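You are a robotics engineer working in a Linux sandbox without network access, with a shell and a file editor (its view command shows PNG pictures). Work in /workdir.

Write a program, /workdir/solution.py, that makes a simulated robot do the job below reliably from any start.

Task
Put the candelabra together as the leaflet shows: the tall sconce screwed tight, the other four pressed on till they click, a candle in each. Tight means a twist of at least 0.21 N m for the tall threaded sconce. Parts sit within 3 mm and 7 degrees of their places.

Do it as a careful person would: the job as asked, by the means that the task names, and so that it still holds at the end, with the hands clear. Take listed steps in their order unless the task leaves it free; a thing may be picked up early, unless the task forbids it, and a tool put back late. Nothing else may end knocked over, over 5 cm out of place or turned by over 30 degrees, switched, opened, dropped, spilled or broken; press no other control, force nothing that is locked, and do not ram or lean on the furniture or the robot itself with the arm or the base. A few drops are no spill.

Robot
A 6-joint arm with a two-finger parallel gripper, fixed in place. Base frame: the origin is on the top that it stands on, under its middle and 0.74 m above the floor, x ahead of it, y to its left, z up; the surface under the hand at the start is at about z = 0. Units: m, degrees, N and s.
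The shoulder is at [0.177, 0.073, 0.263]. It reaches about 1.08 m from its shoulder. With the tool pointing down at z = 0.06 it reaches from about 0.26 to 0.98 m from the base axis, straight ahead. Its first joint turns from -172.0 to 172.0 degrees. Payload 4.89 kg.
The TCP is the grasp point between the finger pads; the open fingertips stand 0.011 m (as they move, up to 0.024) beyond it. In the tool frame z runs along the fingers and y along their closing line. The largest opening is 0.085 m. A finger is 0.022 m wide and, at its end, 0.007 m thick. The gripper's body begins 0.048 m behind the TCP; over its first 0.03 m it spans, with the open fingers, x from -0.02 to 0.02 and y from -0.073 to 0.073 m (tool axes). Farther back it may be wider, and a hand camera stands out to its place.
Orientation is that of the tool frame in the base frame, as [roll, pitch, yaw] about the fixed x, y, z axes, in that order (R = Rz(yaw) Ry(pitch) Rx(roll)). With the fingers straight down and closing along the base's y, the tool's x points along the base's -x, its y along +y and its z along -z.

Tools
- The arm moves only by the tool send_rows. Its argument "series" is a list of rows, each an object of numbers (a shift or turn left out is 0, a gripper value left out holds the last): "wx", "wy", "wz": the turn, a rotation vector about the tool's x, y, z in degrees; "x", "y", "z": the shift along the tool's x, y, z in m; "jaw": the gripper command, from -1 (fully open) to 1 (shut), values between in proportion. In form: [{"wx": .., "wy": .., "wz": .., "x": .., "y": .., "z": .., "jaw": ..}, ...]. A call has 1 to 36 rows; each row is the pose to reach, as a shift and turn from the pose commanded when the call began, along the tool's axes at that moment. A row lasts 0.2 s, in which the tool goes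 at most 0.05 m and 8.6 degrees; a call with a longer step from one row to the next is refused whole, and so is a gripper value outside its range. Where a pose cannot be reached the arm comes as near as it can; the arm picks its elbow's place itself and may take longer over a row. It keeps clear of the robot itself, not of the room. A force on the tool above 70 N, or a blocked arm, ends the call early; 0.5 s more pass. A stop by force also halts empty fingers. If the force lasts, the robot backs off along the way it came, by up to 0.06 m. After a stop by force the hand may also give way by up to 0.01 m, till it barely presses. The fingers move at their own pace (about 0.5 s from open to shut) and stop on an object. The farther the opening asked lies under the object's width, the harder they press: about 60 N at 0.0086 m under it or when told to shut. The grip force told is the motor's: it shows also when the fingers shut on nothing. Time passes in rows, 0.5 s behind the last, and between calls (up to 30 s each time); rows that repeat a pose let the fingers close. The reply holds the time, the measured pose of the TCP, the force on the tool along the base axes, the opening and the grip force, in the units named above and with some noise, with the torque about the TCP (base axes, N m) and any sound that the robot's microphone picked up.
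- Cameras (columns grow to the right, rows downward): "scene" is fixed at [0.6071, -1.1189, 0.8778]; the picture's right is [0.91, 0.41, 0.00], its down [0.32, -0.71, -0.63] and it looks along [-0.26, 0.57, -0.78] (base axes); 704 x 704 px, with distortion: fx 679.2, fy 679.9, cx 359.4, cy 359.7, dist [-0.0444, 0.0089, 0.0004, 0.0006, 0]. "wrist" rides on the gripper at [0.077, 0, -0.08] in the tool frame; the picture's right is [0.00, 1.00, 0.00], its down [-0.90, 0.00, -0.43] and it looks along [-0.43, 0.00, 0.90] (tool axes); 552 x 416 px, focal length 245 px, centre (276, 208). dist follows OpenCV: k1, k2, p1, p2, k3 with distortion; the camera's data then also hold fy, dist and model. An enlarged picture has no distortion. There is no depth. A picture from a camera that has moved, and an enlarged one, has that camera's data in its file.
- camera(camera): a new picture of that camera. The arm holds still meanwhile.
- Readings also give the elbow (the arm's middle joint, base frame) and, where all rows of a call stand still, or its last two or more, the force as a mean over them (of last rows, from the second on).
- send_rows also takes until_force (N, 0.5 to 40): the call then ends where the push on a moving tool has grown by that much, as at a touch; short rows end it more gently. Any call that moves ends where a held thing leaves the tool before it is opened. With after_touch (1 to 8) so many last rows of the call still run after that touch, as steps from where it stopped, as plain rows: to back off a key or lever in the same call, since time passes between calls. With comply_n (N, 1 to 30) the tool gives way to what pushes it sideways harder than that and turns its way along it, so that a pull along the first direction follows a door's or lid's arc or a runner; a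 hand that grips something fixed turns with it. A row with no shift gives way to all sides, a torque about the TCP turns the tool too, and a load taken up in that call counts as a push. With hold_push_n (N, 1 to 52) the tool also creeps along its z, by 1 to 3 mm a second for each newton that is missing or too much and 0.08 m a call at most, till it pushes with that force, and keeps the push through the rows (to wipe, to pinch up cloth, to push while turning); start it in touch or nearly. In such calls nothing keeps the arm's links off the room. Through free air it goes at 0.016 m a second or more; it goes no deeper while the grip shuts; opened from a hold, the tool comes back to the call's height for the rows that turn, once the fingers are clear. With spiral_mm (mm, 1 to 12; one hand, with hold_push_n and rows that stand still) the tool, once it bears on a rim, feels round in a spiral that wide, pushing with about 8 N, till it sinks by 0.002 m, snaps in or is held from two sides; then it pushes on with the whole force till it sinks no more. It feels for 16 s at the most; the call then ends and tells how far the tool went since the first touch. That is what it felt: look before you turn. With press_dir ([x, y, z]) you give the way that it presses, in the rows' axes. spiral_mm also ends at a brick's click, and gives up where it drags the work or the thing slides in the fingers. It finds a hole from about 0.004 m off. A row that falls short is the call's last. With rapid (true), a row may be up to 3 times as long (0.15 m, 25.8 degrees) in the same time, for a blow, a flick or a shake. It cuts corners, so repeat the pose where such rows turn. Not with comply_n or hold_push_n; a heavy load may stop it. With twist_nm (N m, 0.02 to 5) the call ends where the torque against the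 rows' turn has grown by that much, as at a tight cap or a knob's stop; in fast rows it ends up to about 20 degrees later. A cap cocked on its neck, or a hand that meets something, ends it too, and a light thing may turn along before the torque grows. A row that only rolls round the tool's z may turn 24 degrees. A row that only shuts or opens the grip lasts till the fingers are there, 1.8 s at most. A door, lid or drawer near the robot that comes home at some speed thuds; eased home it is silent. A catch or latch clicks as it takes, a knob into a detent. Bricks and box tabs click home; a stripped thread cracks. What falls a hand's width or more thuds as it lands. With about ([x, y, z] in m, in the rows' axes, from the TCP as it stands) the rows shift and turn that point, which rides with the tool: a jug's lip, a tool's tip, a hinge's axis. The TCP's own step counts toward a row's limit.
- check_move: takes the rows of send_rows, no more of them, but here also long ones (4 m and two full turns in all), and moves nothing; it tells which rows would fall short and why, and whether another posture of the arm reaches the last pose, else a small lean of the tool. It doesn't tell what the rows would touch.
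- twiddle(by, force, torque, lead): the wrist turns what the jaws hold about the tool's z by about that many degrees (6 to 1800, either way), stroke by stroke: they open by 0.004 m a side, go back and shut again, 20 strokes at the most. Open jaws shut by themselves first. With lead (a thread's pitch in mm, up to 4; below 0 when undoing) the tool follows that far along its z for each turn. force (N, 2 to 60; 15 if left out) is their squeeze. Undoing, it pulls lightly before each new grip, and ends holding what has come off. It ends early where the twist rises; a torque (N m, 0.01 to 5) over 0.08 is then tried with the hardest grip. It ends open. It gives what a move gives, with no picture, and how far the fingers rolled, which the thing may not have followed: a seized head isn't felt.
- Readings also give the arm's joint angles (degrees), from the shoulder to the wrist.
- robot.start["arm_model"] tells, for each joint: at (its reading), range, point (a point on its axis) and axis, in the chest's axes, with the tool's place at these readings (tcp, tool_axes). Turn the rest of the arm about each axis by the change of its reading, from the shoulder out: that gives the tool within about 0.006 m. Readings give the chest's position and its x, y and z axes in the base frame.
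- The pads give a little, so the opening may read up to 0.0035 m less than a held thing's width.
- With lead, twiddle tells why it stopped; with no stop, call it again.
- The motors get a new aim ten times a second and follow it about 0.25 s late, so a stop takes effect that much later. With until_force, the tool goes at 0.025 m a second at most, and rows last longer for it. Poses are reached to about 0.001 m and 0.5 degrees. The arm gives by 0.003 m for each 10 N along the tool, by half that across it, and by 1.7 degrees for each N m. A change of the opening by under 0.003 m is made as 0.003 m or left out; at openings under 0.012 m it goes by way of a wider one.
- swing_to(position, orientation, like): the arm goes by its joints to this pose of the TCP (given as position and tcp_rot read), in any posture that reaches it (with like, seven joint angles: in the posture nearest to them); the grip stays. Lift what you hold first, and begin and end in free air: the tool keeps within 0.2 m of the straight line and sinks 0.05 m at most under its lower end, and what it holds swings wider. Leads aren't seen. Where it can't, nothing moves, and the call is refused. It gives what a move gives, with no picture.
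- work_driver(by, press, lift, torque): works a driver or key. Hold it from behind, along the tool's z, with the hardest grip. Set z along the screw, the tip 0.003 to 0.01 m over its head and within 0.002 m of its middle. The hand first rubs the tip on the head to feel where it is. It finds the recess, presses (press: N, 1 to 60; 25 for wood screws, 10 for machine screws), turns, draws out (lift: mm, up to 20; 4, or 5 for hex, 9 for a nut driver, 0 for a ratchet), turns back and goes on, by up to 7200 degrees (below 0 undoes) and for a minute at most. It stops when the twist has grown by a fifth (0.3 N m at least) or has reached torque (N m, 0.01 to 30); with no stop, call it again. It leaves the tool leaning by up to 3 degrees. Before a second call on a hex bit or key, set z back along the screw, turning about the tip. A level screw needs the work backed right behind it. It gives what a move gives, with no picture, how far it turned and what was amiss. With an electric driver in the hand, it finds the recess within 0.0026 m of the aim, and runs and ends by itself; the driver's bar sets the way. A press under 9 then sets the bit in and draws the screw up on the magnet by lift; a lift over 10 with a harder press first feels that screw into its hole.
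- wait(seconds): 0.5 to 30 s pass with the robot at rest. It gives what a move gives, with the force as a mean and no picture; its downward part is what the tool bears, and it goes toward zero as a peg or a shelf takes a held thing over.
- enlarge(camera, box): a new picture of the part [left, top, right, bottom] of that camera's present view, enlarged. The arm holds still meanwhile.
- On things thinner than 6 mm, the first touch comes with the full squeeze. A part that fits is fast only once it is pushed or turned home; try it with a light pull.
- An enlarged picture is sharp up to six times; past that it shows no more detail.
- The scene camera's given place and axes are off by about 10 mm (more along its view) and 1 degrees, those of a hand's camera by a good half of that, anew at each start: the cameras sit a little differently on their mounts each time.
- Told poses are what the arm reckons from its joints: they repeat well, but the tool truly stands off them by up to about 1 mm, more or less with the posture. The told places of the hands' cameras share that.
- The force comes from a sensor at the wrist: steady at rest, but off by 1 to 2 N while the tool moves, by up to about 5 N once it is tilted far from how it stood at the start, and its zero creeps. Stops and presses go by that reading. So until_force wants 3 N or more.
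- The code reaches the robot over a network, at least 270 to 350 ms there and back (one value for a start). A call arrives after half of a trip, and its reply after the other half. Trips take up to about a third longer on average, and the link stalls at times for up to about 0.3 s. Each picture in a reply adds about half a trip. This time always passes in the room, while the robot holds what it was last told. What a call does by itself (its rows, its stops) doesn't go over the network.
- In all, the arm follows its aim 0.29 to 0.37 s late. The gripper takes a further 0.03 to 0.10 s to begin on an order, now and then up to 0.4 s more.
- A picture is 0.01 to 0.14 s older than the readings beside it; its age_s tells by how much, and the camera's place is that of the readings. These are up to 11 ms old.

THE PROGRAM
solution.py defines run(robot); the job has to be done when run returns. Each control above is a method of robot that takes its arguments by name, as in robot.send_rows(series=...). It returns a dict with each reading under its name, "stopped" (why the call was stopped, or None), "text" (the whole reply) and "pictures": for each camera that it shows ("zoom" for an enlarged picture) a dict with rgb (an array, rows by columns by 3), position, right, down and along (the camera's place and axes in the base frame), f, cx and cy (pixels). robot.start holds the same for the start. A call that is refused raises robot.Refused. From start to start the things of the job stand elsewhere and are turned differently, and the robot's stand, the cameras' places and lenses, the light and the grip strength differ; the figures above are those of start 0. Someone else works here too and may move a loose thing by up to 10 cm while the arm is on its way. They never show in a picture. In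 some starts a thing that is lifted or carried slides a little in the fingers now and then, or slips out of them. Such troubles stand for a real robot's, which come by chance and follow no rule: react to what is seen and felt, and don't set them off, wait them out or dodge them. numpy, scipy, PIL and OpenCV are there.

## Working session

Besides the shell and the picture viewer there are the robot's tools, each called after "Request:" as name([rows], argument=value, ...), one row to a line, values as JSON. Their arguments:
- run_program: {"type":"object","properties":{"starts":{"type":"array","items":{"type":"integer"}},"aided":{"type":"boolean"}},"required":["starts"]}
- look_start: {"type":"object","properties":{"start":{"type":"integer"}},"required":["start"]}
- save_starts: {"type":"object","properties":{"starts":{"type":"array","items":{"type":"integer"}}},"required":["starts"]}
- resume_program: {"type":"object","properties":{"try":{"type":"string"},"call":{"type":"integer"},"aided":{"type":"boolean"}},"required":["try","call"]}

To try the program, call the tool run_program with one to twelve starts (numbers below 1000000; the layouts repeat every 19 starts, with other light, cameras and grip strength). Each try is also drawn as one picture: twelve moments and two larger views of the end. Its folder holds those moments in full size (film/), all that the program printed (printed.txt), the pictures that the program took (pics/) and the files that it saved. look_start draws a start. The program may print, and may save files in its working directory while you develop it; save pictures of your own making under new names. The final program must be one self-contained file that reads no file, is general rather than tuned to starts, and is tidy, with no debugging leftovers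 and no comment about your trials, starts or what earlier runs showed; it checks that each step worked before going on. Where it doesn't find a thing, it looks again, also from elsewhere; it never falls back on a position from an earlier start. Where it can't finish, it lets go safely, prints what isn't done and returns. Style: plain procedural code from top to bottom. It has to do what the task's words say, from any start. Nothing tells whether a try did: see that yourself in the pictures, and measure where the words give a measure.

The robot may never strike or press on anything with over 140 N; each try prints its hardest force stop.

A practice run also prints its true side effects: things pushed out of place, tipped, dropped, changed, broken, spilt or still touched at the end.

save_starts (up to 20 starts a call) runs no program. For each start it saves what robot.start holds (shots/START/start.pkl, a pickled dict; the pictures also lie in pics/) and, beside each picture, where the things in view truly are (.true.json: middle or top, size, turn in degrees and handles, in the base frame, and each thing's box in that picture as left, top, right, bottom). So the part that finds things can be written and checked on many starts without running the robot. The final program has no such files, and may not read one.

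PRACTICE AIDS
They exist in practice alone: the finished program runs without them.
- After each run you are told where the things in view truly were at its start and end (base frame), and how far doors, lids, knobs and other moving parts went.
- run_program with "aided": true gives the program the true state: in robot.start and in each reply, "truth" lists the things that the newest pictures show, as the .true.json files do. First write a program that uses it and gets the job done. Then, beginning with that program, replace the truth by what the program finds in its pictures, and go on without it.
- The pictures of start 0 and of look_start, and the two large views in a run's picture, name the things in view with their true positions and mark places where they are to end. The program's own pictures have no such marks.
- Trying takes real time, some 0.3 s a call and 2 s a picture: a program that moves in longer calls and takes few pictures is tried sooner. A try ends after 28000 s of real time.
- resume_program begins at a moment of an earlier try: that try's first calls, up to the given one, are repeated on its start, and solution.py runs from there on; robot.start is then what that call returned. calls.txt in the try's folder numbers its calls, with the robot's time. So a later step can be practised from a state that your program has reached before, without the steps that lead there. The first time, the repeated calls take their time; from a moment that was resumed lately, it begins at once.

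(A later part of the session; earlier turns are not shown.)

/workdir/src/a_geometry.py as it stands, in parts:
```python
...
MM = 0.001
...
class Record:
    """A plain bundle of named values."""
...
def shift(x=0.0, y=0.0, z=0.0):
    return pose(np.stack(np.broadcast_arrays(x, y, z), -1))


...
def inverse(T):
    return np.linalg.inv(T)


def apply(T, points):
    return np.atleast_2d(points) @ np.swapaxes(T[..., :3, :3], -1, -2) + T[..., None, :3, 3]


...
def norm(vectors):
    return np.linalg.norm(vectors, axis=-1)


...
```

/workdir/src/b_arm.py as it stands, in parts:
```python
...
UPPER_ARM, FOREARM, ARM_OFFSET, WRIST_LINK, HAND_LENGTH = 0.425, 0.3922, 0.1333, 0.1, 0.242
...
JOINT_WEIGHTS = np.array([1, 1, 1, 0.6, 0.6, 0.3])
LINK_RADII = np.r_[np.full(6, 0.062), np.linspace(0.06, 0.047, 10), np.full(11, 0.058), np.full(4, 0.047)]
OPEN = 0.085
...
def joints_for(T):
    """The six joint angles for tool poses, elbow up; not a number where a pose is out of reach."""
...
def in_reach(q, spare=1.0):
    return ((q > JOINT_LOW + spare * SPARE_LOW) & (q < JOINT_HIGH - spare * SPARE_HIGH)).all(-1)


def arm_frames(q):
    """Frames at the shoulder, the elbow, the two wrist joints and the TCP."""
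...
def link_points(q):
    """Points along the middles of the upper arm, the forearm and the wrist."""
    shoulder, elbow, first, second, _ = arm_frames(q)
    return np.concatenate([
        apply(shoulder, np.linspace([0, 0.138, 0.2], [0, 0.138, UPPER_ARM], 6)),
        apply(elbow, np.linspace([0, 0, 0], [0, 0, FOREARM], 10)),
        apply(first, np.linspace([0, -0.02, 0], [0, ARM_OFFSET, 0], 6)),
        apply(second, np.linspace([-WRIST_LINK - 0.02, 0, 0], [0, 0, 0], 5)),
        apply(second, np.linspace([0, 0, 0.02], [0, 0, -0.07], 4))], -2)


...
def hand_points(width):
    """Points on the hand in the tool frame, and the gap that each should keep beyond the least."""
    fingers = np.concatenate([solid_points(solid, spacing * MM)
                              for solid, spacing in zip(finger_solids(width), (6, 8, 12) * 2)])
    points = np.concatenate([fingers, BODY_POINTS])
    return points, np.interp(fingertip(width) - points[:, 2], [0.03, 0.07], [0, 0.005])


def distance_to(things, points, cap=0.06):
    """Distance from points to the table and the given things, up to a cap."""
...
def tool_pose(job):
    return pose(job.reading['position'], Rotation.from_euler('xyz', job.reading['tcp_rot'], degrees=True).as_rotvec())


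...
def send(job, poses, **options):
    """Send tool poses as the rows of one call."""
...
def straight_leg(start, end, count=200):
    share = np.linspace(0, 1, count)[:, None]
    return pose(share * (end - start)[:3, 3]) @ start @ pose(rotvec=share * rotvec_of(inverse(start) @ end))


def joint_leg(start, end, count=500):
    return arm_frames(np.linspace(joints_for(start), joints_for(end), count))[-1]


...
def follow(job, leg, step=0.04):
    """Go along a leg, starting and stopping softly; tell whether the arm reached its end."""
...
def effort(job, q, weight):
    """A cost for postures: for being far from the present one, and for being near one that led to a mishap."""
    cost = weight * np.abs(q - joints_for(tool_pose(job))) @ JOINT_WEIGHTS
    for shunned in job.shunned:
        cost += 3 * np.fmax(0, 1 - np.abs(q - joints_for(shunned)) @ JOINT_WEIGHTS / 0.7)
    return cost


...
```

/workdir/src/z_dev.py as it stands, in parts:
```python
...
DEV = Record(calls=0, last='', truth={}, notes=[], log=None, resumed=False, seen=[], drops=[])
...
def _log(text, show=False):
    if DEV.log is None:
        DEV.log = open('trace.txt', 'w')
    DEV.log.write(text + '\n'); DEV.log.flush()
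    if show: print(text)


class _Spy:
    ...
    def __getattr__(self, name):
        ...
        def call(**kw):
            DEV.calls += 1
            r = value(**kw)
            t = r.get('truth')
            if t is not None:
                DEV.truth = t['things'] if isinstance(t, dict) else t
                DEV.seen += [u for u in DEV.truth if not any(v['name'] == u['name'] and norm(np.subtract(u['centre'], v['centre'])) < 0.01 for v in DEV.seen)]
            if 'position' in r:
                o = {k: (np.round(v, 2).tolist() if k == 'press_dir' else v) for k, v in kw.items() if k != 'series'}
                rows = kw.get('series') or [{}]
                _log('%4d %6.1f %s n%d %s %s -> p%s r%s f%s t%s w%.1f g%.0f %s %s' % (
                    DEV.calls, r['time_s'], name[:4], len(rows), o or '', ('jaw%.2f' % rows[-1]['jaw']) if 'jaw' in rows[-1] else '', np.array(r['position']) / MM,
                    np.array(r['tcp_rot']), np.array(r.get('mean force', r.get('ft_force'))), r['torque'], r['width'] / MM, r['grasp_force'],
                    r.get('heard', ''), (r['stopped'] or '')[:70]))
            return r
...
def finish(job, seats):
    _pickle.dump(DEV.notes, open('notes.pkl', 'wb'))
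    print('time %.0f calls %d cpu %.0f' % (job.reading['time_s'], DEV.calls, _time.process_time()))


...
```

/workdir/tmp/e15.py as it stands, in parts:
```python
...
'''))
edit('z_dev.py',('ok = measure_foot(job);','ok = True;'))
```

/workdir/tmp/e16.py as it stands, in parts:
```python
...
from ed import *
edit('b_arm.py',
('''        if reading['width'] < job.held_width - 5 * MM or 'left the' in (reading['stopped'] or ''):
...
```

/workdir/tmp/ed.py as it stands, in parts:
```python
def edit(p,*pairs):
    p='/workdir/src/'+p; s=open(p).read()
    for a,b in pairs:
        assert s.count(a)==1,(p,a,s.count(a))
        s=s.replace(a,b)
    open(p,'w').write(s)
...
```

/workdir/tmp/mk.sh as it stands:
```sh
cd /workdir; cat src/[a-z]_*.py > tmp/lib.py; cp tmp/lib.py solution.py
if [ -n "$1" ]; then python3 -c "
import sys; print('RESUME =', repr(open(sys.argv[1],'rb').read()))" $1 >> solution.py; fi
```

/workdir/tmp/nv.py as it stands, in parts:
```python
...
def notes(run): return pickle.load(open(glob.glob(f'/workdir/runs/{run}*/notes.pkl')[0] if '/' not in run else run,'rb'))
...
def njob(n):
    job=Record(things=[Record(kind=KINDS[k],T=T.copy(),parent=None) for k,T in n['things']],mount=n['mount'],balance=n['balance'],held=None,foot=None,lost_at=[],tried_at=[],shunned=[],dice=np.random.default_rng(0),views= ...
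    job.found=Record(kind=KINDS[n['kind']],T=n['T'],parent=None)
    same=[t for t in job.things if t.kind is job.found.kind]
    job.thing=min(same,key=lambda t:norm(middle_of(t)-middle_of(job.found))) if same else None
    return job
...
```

```bash
cd /workdir && cat tmp/ed.py tmp/p1.py tmp/p0.py && python3 - <<'E'
import sys; sys.path.insert(0,'tmp')
from ed import *
edit('b_arm.py',
 ("LINK_RADII = np.r_[np.full(6, 0.062), np.linspace(0.06, 0.047, 10), np.full(11, 0.058), np.full(4, 0.047)]",
  "LINK_RADII = np.repeat([0.068, 0.073, 0.063, 0.047], [6, 10, 11, 4])"),
 ("np.linspace([0, 0, 0], [0, 0, FOREARM], 10)", "np.linspace([0, 0.007, 0], [0, 0.007, FOREARM], 10)"),
 ("np.linspace([0, -0.02, 0], [0, ARM_OFFSET, 0], 6)", "np.linspace([0, -0.01, 0], [0, ARM_OFFSET, 0], 6)"),
 ("1 - np.abs(q - joints_for(shunned)) @ JOINT_WEIGHTS / 0.7", "1 - np.abs(np.sin(q - joints_for(shunned))) @ JOINT_WEIGHTS / 0.7"))
edit('z_dev.py',
 ("            if 'position' in r:\n", "            for k in r:\n                if 'leant' in k or 'struck' in k or 'rammed' in k: _log('!! call %d %s' % (DEV.calls, k), True)\n            if 'position' in r:\n"),
 ("    print('time %.0f calls %d cpu %.0f' % (job.reading['time_s'], DEV.calls, _time.process_time()))", "    print('time %.0f calls %d cpu %.0f' % (job.reading['time_s'], DEV.calls, _time.process_time()), job.reading.get('hardest press of base, trunk or arm so far'))"))
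E
sh tmp/mk.sh; (python3 tmp/p1.py 0 1 2 3 4 5 6 7 8 9 > tmp/p1a.txt 2>&1 &) ; timeout 550 python3 tmp/p1.py 12 18 10 11 13 14 15 16 17 > tmp/p1b.txt 2>&1; cat tmp/p1a.txt tmp/p1b.txt | cut -c1-400
```

```text
def edit(p,*pairs):
    p='/workdir/src/'+p; s=open(p).read()
    for a,b in pairs:
        assert s.count(a)==1,(p,a,s.count(a))
        s=s.replace(a,b)
    open(p,'w').write(s)
def between(p,a,b,new):
    p='/workdir/src/'+p; s=open(p).read(); i=s.index(a); j=s.index(b,i) if b else len(s)
    open(p,'w').write(s[:i]+new+s[j:])
from dev import *
import lib
def at(job,T):
    job.reading=dict(position=T[:3,3],tcp_rot=Rotation.from_matrix(T[:3,:3]).as_euler('xyz',degrees=True),width=job.reading['width'],time_s=0)
    if job.held: job.held.T=T@job.grasp
def route(job,T,tag):
    if find_route(job,tool_pose(job),T,job.reading['width'],held_points(job)) is None: LOG.append('NOROUTE '+tag)
    at(job,T)
def take(job,part,plan):
    part.T=plan.frame; job.reading["width"]=plan.width+plan.play
    route(job,part.T@plan.grip@shift(z=-APPROACH),'pre'); at(job,part.T@plan.grip); job.held,job.grasp,job.held_width=part,inverse(plan.grip),plan.width; job.reading['width']=plan.width
    start=tool_pose(job)
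    hs=np.array([0.075, 0.05, 0.03]); clear = clearance(obstacles(job), shift(z=hs) @ start, job.held_width, held_points(job)) > 2 * MM
    height=hs[np.argmax(clear) if clear.any() else -1]
    if not clear.any(): LOG.append('NOLIFT')
    if height<0.07: LOG.append('lift%.0f'%(height/MM))
    at(job,shift(z=height)@start)
    return "t%.0f l%.0f w%.0f+%.0f"%(180-tilt_of(start),180-tilt_of(plan.grip),plan.width/MM,plan.play/MM)
def drop(job,T):
    at(job,T@inverse(job.grasp)); job.held=None; job.reading['width']+=PLAY; at(job,tool_pose(job)@shift(z=-APPROACH))
for s in map(int,sys.argv[1:]):
    flip,s=divmod(s,100); job=loadcal(s)
    if flip: p=first(job,TALL_SCONCE); p.T=p.T@shift(z=0.042)@turn('x',180)
    t0=time.time(); LOG=[]
    job.things=[t for t in job.things if t.kind is not LEAFLET]
    job.table_room,L=pickle.load(open(f'tmp/chart{s}.pkl','rb')); add_thing(job,LEAFLET,L)
    for t in job.things:
        if t.kind is DRIP_SCONCE and t.truth['tilt']>20: t.T=pose([*middle_of(t)[:2],t.truth['foot_top_z'][0]])@rest_poses(DRIP_SCONCE,47,0)
    job.foot=first(job,FOOT); job.reading=dict(width=0.085); at(job,shift(0.5,-0.3,0.4)@turn('y',180)); seats=plan_seats(); seats[0].part=job.foot
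    try:
        for k in range(3):
            place,stays=foot_place(job)
            if stays: job.foot.T=place; LOG.append('foot stays'); break
            places = make_places(place @ turn('z', np.arange(0, 360, 90)))
            plan=plan_grip(job,job.foot,places); LOG.append('foot moves %.0f to %s'%(norm((place-job.foot.T)[:3,3])/MM,(place[:3,3]/MM).round())); LOG.append(take(job,job.foot,plan)); drop(job,place)
        for seat in seats[1:]:
            for k in range(10):
                part=min([p for p in loose_parts(job) if p.kind is seat.kind],key=lambda p:norm(middle_of(p)-job.foot.T[:3,3]))
                t1=time.time(); plan=plan_grip(job,part,seat_places(seat))
                if plan: break
                away = {other: norm((middle_of(other) - middle_of(part))[:2]) for other in loose_parts(job)}
                for part,tilt in [(o,t) for o in sorted(away,key=away.get) if away[o]<0.15 for t in o.kind.rests]:
                    plan=plan_grip(job,part,rest_places(job,part,tilt))
                    if plan: break
                else: raise RuntimeError('no grip '+seat.kind.name)
                d=take(job,part,plan)
                for tilt2 in part.kind.rests:
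                    place=best_place(job,part,rest_places(job,part,tilt2),inverse(job.grasp),job.held_width)
                    if place is not None: break
                LOG.append('%s aside(%s ->%d %.1fs)'%(part.kind.name[:5],d,tilt2,time.time()-t1))
                route(job,shift(z=0.03)@place@inverse(job.grasp),'aside'); drop(job,place)
            d=take(job,part,plan)
            if not d.startswith('t0 l0'): LOG.append(part.kind.name[:5]+' '+d)
            place=best_place(job,part,seat_places(seat),inverse(job.grasp),job.held_width)
            route(job,shift(z=seat.kind.depth*MM+HOVER)@place@inverse(job.grasp),'hover '+part.kind.name); drop(job,place); part.parent=seat.on.part; seat.part=part
    except (RuntimeError,ValueError) as e: LOG.append('FAIL '+str(e)[:40])
    print(s+100*flip,'%.0fs'%(time.time()-t0),'; '.join(LOG),flush=True)
from dev import *
def why(job,part,P,w):
    q=joints_for(P)
    if not in_reach(q): return 'reach '+str(np.degrees(q).round())
    pts,extra=hand_points(w); out=[]
    for t in obstacles(job,part):
        g=(distance_to([t],apply(P,pts))-extra); g0=(distance_to([],apply(P,pts))-extra)
        if g.min()<0.003 and g.min()<g0.min(): out.append('%s %.1f@%s'%(t.kind.name,g.min()/MM,(pts[g.argmin()]/MM).round()))
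    if g0.min()<0.003: out.append('table %.1f'%(g0.min()/MM))
    L=link_points(q); g=distance_to(obstacles(job,part),L,0.12)-LINK_RADII
    if g.min()<0.005: out.append('link%d %.1f'%(g.argmin(),g.min()/MM))
    g=norm(apply(P,BODY_POINTS[::5])[:,None]-L[None,:16]).min()-0.06
    if g<0.005: out.append('self %.1f'%(g/MM))
    return ' '.join(out)+' q'+str(np.degrees(q).round())
def setup(s):
    job=loadcal(s); job.things=[t for t in job.things if t.kind is not LEAFLET]
    job.table_room,L=pickle.load(open(f'tmp/chart{s}.pkl','rb')); add_thing(job,LEAFLET,L); job.foot=first(job,FOOT)
    job.reading=dict(position=[0.5,-0.3,0.3],tcp_rot=[180,0,180],width=0.03); return job
if __name__=='__main__':
  for s in (0,12,15,18):
    job=setup(s); p=first(job,LONG_ARM); g=grips_for(p.kind,p.kind.holds[0]); print(s,middle_of(p),yaw_of(p.T))
    for k in np.flatnonzero((g.lean==0)&g.central)[:1]:
        for spin in (0,180):
            for back in (0,0.075): print('  ',spin,back,why(job,p,p.T@turn('z',spin)@g.T[k]@shift(z=-back),0.032))
  for s in (13,15,17):
    job=setup(s); p=first(job,TALL_SCONCE); g=grips_for(p.kind,p.kind.holds[0]); print(s,middle_of(p)*1000,yaw_of(p.T),'board',apply(inverse(first(job,BOARD).T),middle_of(p))*1000)
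    for k in range(1,len(g.T),6):
        for spin in (0,180):
            P=levelled(p.T)@turn('z',spin)@g.T[k]
            if tilt_of(P)>118: print('  ',g.lean[k],spin,round(180-tilt_of(P)),why(job,p,P,0.036))
0 17s foot moves 61 to [ 320. -560.    9.]; t0 l0 w12+8; foot stays; tall  aside(t37 l52 w29+8 ->0 1.0s); drip  aside(t7 l7 w28+8 ->0 0.6s)
1 10s foot moves 91 to [ 500. -500.    0.]; t7 l0 w12+8; foot stays; tall  aside(t34 l60 w29+8 ->0 3.1s); drip  aside(t8 l7 w28+8 ->0 0.6s)
2 8s foot moves 30 to [640. 180.   9.]; t0 l0 w12+8; foot stays; long  aside(t7 l7 w24+8 ->0 1.0s); tall  aside(t30 l60 w29+8 ->0 0.5s); candl t7 l7 w21+8
3 7s foot moves 64 to [ 460. -540.    0.]; t4 l0 w12+8; foot stays; tall  aside(t31 l60 w29+8 ->0 0.4s); drip  aside(t8 l7 w28+8 ->0 0.4s); candl t8 l8 w21+8
4 8s foot stays; short aside(t7 l7 w24+8 ->0 0.8s); tall  aside(t30 l60 w29+8 ->0 0.5s); candl t8 l8 w21+8
5 12s foot moves 42 to [ 240. -540.    9.]; t0 l0 w12+8; foot stays; short aside(t15 l15 w24+8 ->0 1.7s); tall  aside(t19 l60 w29+8 ->0 1.0s); drip  aside(t8 l7 w28+8 ->0 0.5s); candl t15 l15 w21+8; candl t8 l8 w21+8
6 11s foot moves 150 to [ 520. -480.    0.]; t0 l0 w12+8; foot stays; long  aside(t15 l15 w24+8 ->0 1.0s); tall  aside(t54 l38 w29+8 ->0 1.3s); drip  aside(t15 l15 w28+8 ->0 0.5s); drip  aside(t7 l7 w28+8 ->0 0.8s)
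7 7s foot moves 110 to [ 500. -500.    0.]; t0 l0 w12+8; foot stays; tall  aside(t43 l45 w29+8 ->0 0.4s); drip  aside(t8 l8 w28+8 ->0 0.6s)
8 7s foot stays; tall  aside(t45 l45 w29+8 ->0 0.5s); drip  aside(t8 l8 w28+8 ->0 0.4s)
9 26s foot moves 128 to [ 500. -500.    0.]; t0 l0 w12+8; foot stays; candl aside(t0 l0 w21+8 ->0 17.0s); tall  aside(t33 l60 w29+8 ->0 0.7s); drip  aside(t7 l7 w28+8 ->0 0.6s)
12 17s foot stays; long  aside(t15 l15 w24+8 ->0 3.5s); short aside(t15 l15 w24+8 ->0 2.0s); tall  aside(t42 l60 w29+8 ->0 1.8s); drip  aside(t22 l22 w28+8 ->0 0.6s)
18 15s foot moves 143 to [ 280. -560.    9.]; t0 l0 w12+8; foot stays; long  aside(t16 l16 w24+8 ->0 4.7s); tall  aside(t44 l45 w29+8 ->0 0.5s); drip  aside(t8 l7 w28+8 ->0 0.5s)
10 13s foot stays; tall  aside(t0 l90 w29+8 ->90 5.2s); tall  aside(t45 l45 w29+8 ->0 0.5s); drip  aside(t22 l22 w28+8 ->0 0.5s)
11 9s foot moves 100 to [ 400. -540.    0.]; t0 l0 w12+8; foot stays; short aside(t15 l15 w24+8 ->0 1.8s); tall  aside(t41 l60 w29+8 ->0 1.1s); candl t8 l8 w21+8; candl t15 l15 w21+8
13 68s foot moves 96 to [ 460. -400.    0.]; t0 l0 w12+8; foot stays; short aside(t15 l15 w24+8 ->0 1.2s); candl aside(t23 l22 w21+8 ->0 12.3s); candl aside(t15 l15 w21+8 ->0 12.6s); candl aside(t7 l7 w21+8 ->0 13.8s); candl aside(t7 l7 w21+8 ->0 14.1s); tall  aside(t38 l90 w42+8 ->90 6.3s); tall  aside(t45 l45 w29+8 ->0 0.4s)
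14 10s foot stays; tall  aside(t41 l60 w29+8 ->0 2.1s); drip  aside(t15 l15 w28+8 ->0 0.6s)
15 23s foot moves 213 to [800.  60.   0.]; t0 l0 w12+8; foot stays; long  aside(t15 l15 w24+8 ->0 1.8s); tall  aside(t23 l90 w42+8 ->90 12.0s); tall  aside(t45 l45 w29+8 ->0 0.5s); drip  aside(t8 l7 w28+8 ->0 0.6s); candl t7 l8 w21+8
16 11s foot moves 78 to [ 500. -540.    0.]; t7 l0 w12+8; foot stays; tall  aside(t41 l60 w29+8 ->0 1.1s); drip  aside(t19 l30 w28+8 ->0 0.6s); drip  aside(t8 l7 w28+8 ->0 0.7s)
17 13s foot moves 132 to [ 460. -500.    0.]; t0 l0 w12+8; foot stays; tall  aside(t17 l97 w29+8 ->90 4.0s); tall  aside(t45 l45 w29+8 ->0 0.3s); drip  aside(t8 l7 w28+8 ->0 0.6s); candl t8 l8 w21+8
```

```bash
cd /workdir && cat src/a_geometry.py src/b_arm.py > solution.py && cat >> solution.py <<'E'

def run(robot):
    np.set_printoptions(suppress=True, precision=1, linewidth=200)
    job = Record(robot=robot, reading=robot.start, things=[], held=None, clicked=False)
    job.aim = tool_pose(job)
    follow(job, straight_leg(job.aim, shift(z=0.15) @ job.aim), 0.02)
    tops = MM * np.array([(325, -229, 123), (325, -289, 123), (325, -349, 123), (260, -259, 123), (260, -319, 123)])
    now = lambda: np.radians(np.delete(job.reading['joint angles'], 2))
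    for q in PROBES:
        T = arm_frames(np.radians(q))[-1]
        follow(job, joint_leg(job.aim, shift(z=0.06) @ T), 0.02)
        follow(job, straight_leg(job.aim, T), 0.01)
        sign = None
        for k in range(30):
            r = send(job, (shift(z=-1 * MM) @ job.aim)[None])
            sign = [key for key in r if 'leant' in key or 'touch' in key] or r['stopped']
            if sign: break
        d = norm(link_points(now())[:, None] - tops); k, c = np.unravel_index(d.argmin(), d.shape)
        f = arm_frames(now())
        print(q, 'nearest link', k, 'candle', c, 'd %.1f' % (d.min() / MM), 'w1', apply(inverse(f[2]), tops[c]) / MM, 'w2', apply(inverse(f[3]), tops[c]) / MM, sign)
        follow(job, straight_leg(job.aim, shift(z=0.06) @ T), 0.02)
E
cat > tmp/q11.py <<'E'
from nv import *
from scipy.optimize import least_squares
N=notes('037_start22'); job=njob(N[32])
tops = MM * np.array([(325, -229, 123), (325, -289, 123), (325, -349, 123), (260, -259, 123), (260, -319, 123)])
out=[]
for idx,pitch in ((19,243),(20,243),(21,243),(21,200),(22,243),(22,262),(24,190),(26,185)):
    best=None
    for c in tops:
      for q5 in (90,120,60):
        f=lambda x: link_points(np.r_[x,np.radians([pitch,q5,0])])[idx]-(c+[0,0,0.07])
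        x=least_squares(f,np.radians([-50,40,130])).x; q=np.r_[x,np.radians([pitch,q5,-40])]
        if not in_reach(q,0): continue
        T=shift(z=-0.025)@arm_frames(q)[-1]; L=link_points(joints_for(T))
        if not in_reach(joints_for(T),0): continue
        g=distance_to(job.things,L,0.2); fore=g[:16].min()-0.07; hand=distance_to(job.things,apply(T,hand_points(0.036)[0]),0.2).min()
        rest=np.delete(g,range(idx-2,min(idx+3,31)))[16:].min()-0.048 if idx>18 else 1
        s=min(fore,hand)
        if best is None or s>best[0]: best=(s,np.degrees(q).round(1).tolist())
    print(idx,pitch,best)
    if best and best[0]>0.003: out.append(best[1])
open('/workdir/solution.py','a').write('PROBES = %r\n'%out)
E
cd tmp && python3 q11.py
```

```text
19 243 (np.float64(0.00405495440616617), [-69.6, 42.5, 125.5, 243.0, 120.0, -40.0])
20 243 (np.float64(0.02815157533560446), [-74.1, 42.2, 126.6, 243.0, 90.0, -40.0])
21 243 (np.float64(0.02908140459970579), [-78.6, 41.9, 128.1, 243.0, 120.0, -40.0])
21 200 (np.float64(0.0011154099043477516), [-70.5, 44.4, 117.8, 200.0, 120.0, -40.0])
22 243 (np.float64(0.028948934989991043), [-70.5, 41.7, 117.9, 243.0, 90.0, -40.0])
22 262 None
24 190 (np.float64(-0.03355968391923113), [-70.5, 45.2, 123.2, 190.0, 60.0, -40.0])
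26 185 (np.float64(-0.07172785554901664), [-70.5, 43.8, 132.6, 185.0, 60.0, -40.0])
```

Request:
resume_program(try="037_start22", call=142)

```text
start 22: the program ran to its end; ended at 476 s after 81 calls; force stops 0; side effects: none; picture: runs/040_start22/film.png
truly, at the start (base frame, m): iron candelabra foot middle [0.422, -0.492, 0.065], turned -15.0 degrees; long cross arm middle [0.151, -0.809, 0.018], turned 91.0 degrees; short red candle middle [0.325, -0.349, 0.068], turned 90.0 degrees; short red candle middle [0.325, -0.289, 0.068], turned 90.0 degrees; short cross arm middle [0.165, -0.329, 0.018], turned 90.0 degrees; short red candle middle [0.325, -0.229, 0.068], turned 90.0 degrees; short red candle middle [0.26, -0.319, 0.068], turned 90.0 degrees; oak spacer bead middle [0.269, -0.579, 0.025], turned -109.0 degrees; short red candle middle [0.26, -0.259, 0.068], turned 90.0 degrees; drip sconce middle [0.252, -0.849, 0.026], turned 90.0 degrees; drip sconce middle [0.327, -0.889, 0.026], turned 90.0 degrees; drip sconce middle [0.461, -0.776, 0.017], turned 149.0 degrees; drip sconce middle [0.336, -0.687, 0.026], turned 14.0 degrees; tall threaded sconce middle [0.424, -0.372, 0.015], turned 168.0 degrees; candelabra leaflet middle [-0.029, -0.508, 0.133], turned 92.0 degrees; blue felt board middle [0.241, -0.564, 0.018], turned 90.0 degrees
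truly, at the end (base frame, m): iron candelabra foot middle [0.475, -0.54, 0.06], turned -15.0 degrees; long cross arm middle [0.475, -0.54, 0.065], turned 165.0 degrees; short red candle middle [0.325, -0.349, 0.068], turned 90.0 degrees; short red candle middle [0.325, -0.289, 0.068], turned 90.0 degrees; short cross arm middle [0.476, -0.541, 0.107], turned 74.0 degrees; short red candle middle [0.325, -0.229, 0.068], turned 90.0 degrees; oak spacer bead middle [0.476, -0.54, 0.082], turned -84.0 degrees; drip sconce middle [0.252, -0.849, 0.026], turned 90.0 degrees; drip sconce middle [0.327, -0.889, 0.026], turned 90.0 degrees; drip sconce middle [0.461, -0.776, 0.017], turned 149.0 degrees; drip sconce middle [0.336, -0.687, 0.026], turned 14.0 degrees; tall threaded sconce middle [0.424, -0.372, 0.015], turned 168.0 degrees; blue felt board middle [0.241, -0.564, 0.018], turned 90.0 degrees
[-69.6, 42.5, 125.5, 243.0, 120.0, -40.0] nearest link 22 candle 1 d 40.3 w1 [[-56.3 148.3  -9.2]] w2 [[-156.3   17.6   -0.5]] ['the forearm leant on something, up to 14 N']
[-74.1, 42.2, 126.6, 243.0, 90.0, -40.0] nearest link 22 candle 4 d 47.8 w1 [[-55.2 105.  -15.6]] w2 [[-155.2  -28.3  -15.7]] ['the forearm leant on something, up to 6 N']
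[-78.6, 41.9, 128.1, 243.0, 120.0, -40.0] nearest link 22 candle 4 d 39.5 w1 [[-56.1 134.2 -16. ]] w2 [[-156.1    8.7  -13.4]] ['the forearm leant on something, up to 15 N']
[-70.5, 41.7, 117.9, 243.0, 90.0, -40.0] nearest link 22 candle 2 d 39.1 w1 [[-58.7 136.2  -4.9]] w2 [[-158.7    2.9   -4.9]] None
```

```bash
cd /workdir && python3 - <<'E'
import sys; sys.path.insert(0,'tmp')
from ed import *
edit('b_arm.py',
 ("[0.068, 0.073, 0.063, 0.047]", "[0.068, 0.073, 0.06, 0.047]"),
 ("np.linspace([-WRIST_LINK - 0.02, 0, 0], [0, 0, 0], 5)", "np.linspace([-WRIST_LINK - 0.008, 0, 0], [0, 0, 0], 5)"))
E
sh tmp/mk.sh; (python3 tmp/p1.py 9 3 15 > tmp/p1a.txt 2>&1 &) ; timeout 550 python3 tmp/p1.py 13 12 18 17 > tmp/p1b.txt 2>&1; cat tmp/p1a.txt tmp/p1b.txt | cut -c1-400
```

```text
9 33s foot moves 128 to [ 500. -500.    0.]; t0 l0 w12+8; foot stays; candl aside(t0 l0 w21+8 ->0 17.1s); tall  aside(t33 l60 w29+8 ->0 1.1s); drip  aside(t7 l7 w28+8 ->0 0.6s)
3 8s foot moves 64 to [ 460. -540.    0.]; t4 l0 w12+8; foot stays; tall  aside(t31 l60 w29+8 ->0 0.5s); drip  aside(t8 l7 w28+8 ->0 0.5s); candl t8 l8 w21+8
15 17s foot moves 213 to [800.  60.   0.]; t0 l0 w12+8; foot stays; long  aside(t15 l15 w24+8 ->0 1.1s); tall  aside(t23 l90 w42+8 ->90 9.5s); tall  aside(t45 l45 w29+8 ->0 0.3s); drip  aside(t8 l7 w28+8 ->0 0.5s); candl t7 l8 w21+8
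13 73s foot moves 96 to [ 460. -400.    0.]; t0 l0 w12+8; foot stays; short aside(t15 l15 w24+8 ->0 2.1s); candl aside(t23 l22 w21+8 ->0 14.8s); candl aside(t15 l15 w21+8 ->0 14.0s); candl aside(t7 l7 w21+8 ->0 12.5s); candl aside(t7 l7 w21+8 ->0 11.7s); tall  aside(t38 l90 w42+8 ->90 6.6s); tall  aside(t45 l45 w29+8 ->0 0.3s)
12 9s foot stays; long  aside(t8 l7 w24+8 ->0 0.6s); short aside(t15 l15 w24+8 ->0 0.6s); tall  aside(t42 l60 w29+8 ->0 1.1s); drip  aside(t22 l22 w28+8 ->0 0.6s)
18 12s foot moves 143 to [ 280. -560.    9.]; t0 l0 w12+8; foot stays; long  aside(t9 l9 w24+8 ->0 4.5s); tall  aside(t44 l45 w29+8 ->0 0.5s); drip  aside(t8 l7 w28+8 ->0 0.4s)
17 13s foot moves 132 to [ 460. -500.    0.]; t0 l0 w12+8; foot stays; tall  aside(t17 l97 w29+8 ->90 4.1s); tall  aside(t45 l45 w29+8 ->0 0.5s); drip  aside(t8 l7 w28+8 ->0 0.7s); candl t8 l8 w21+8
```

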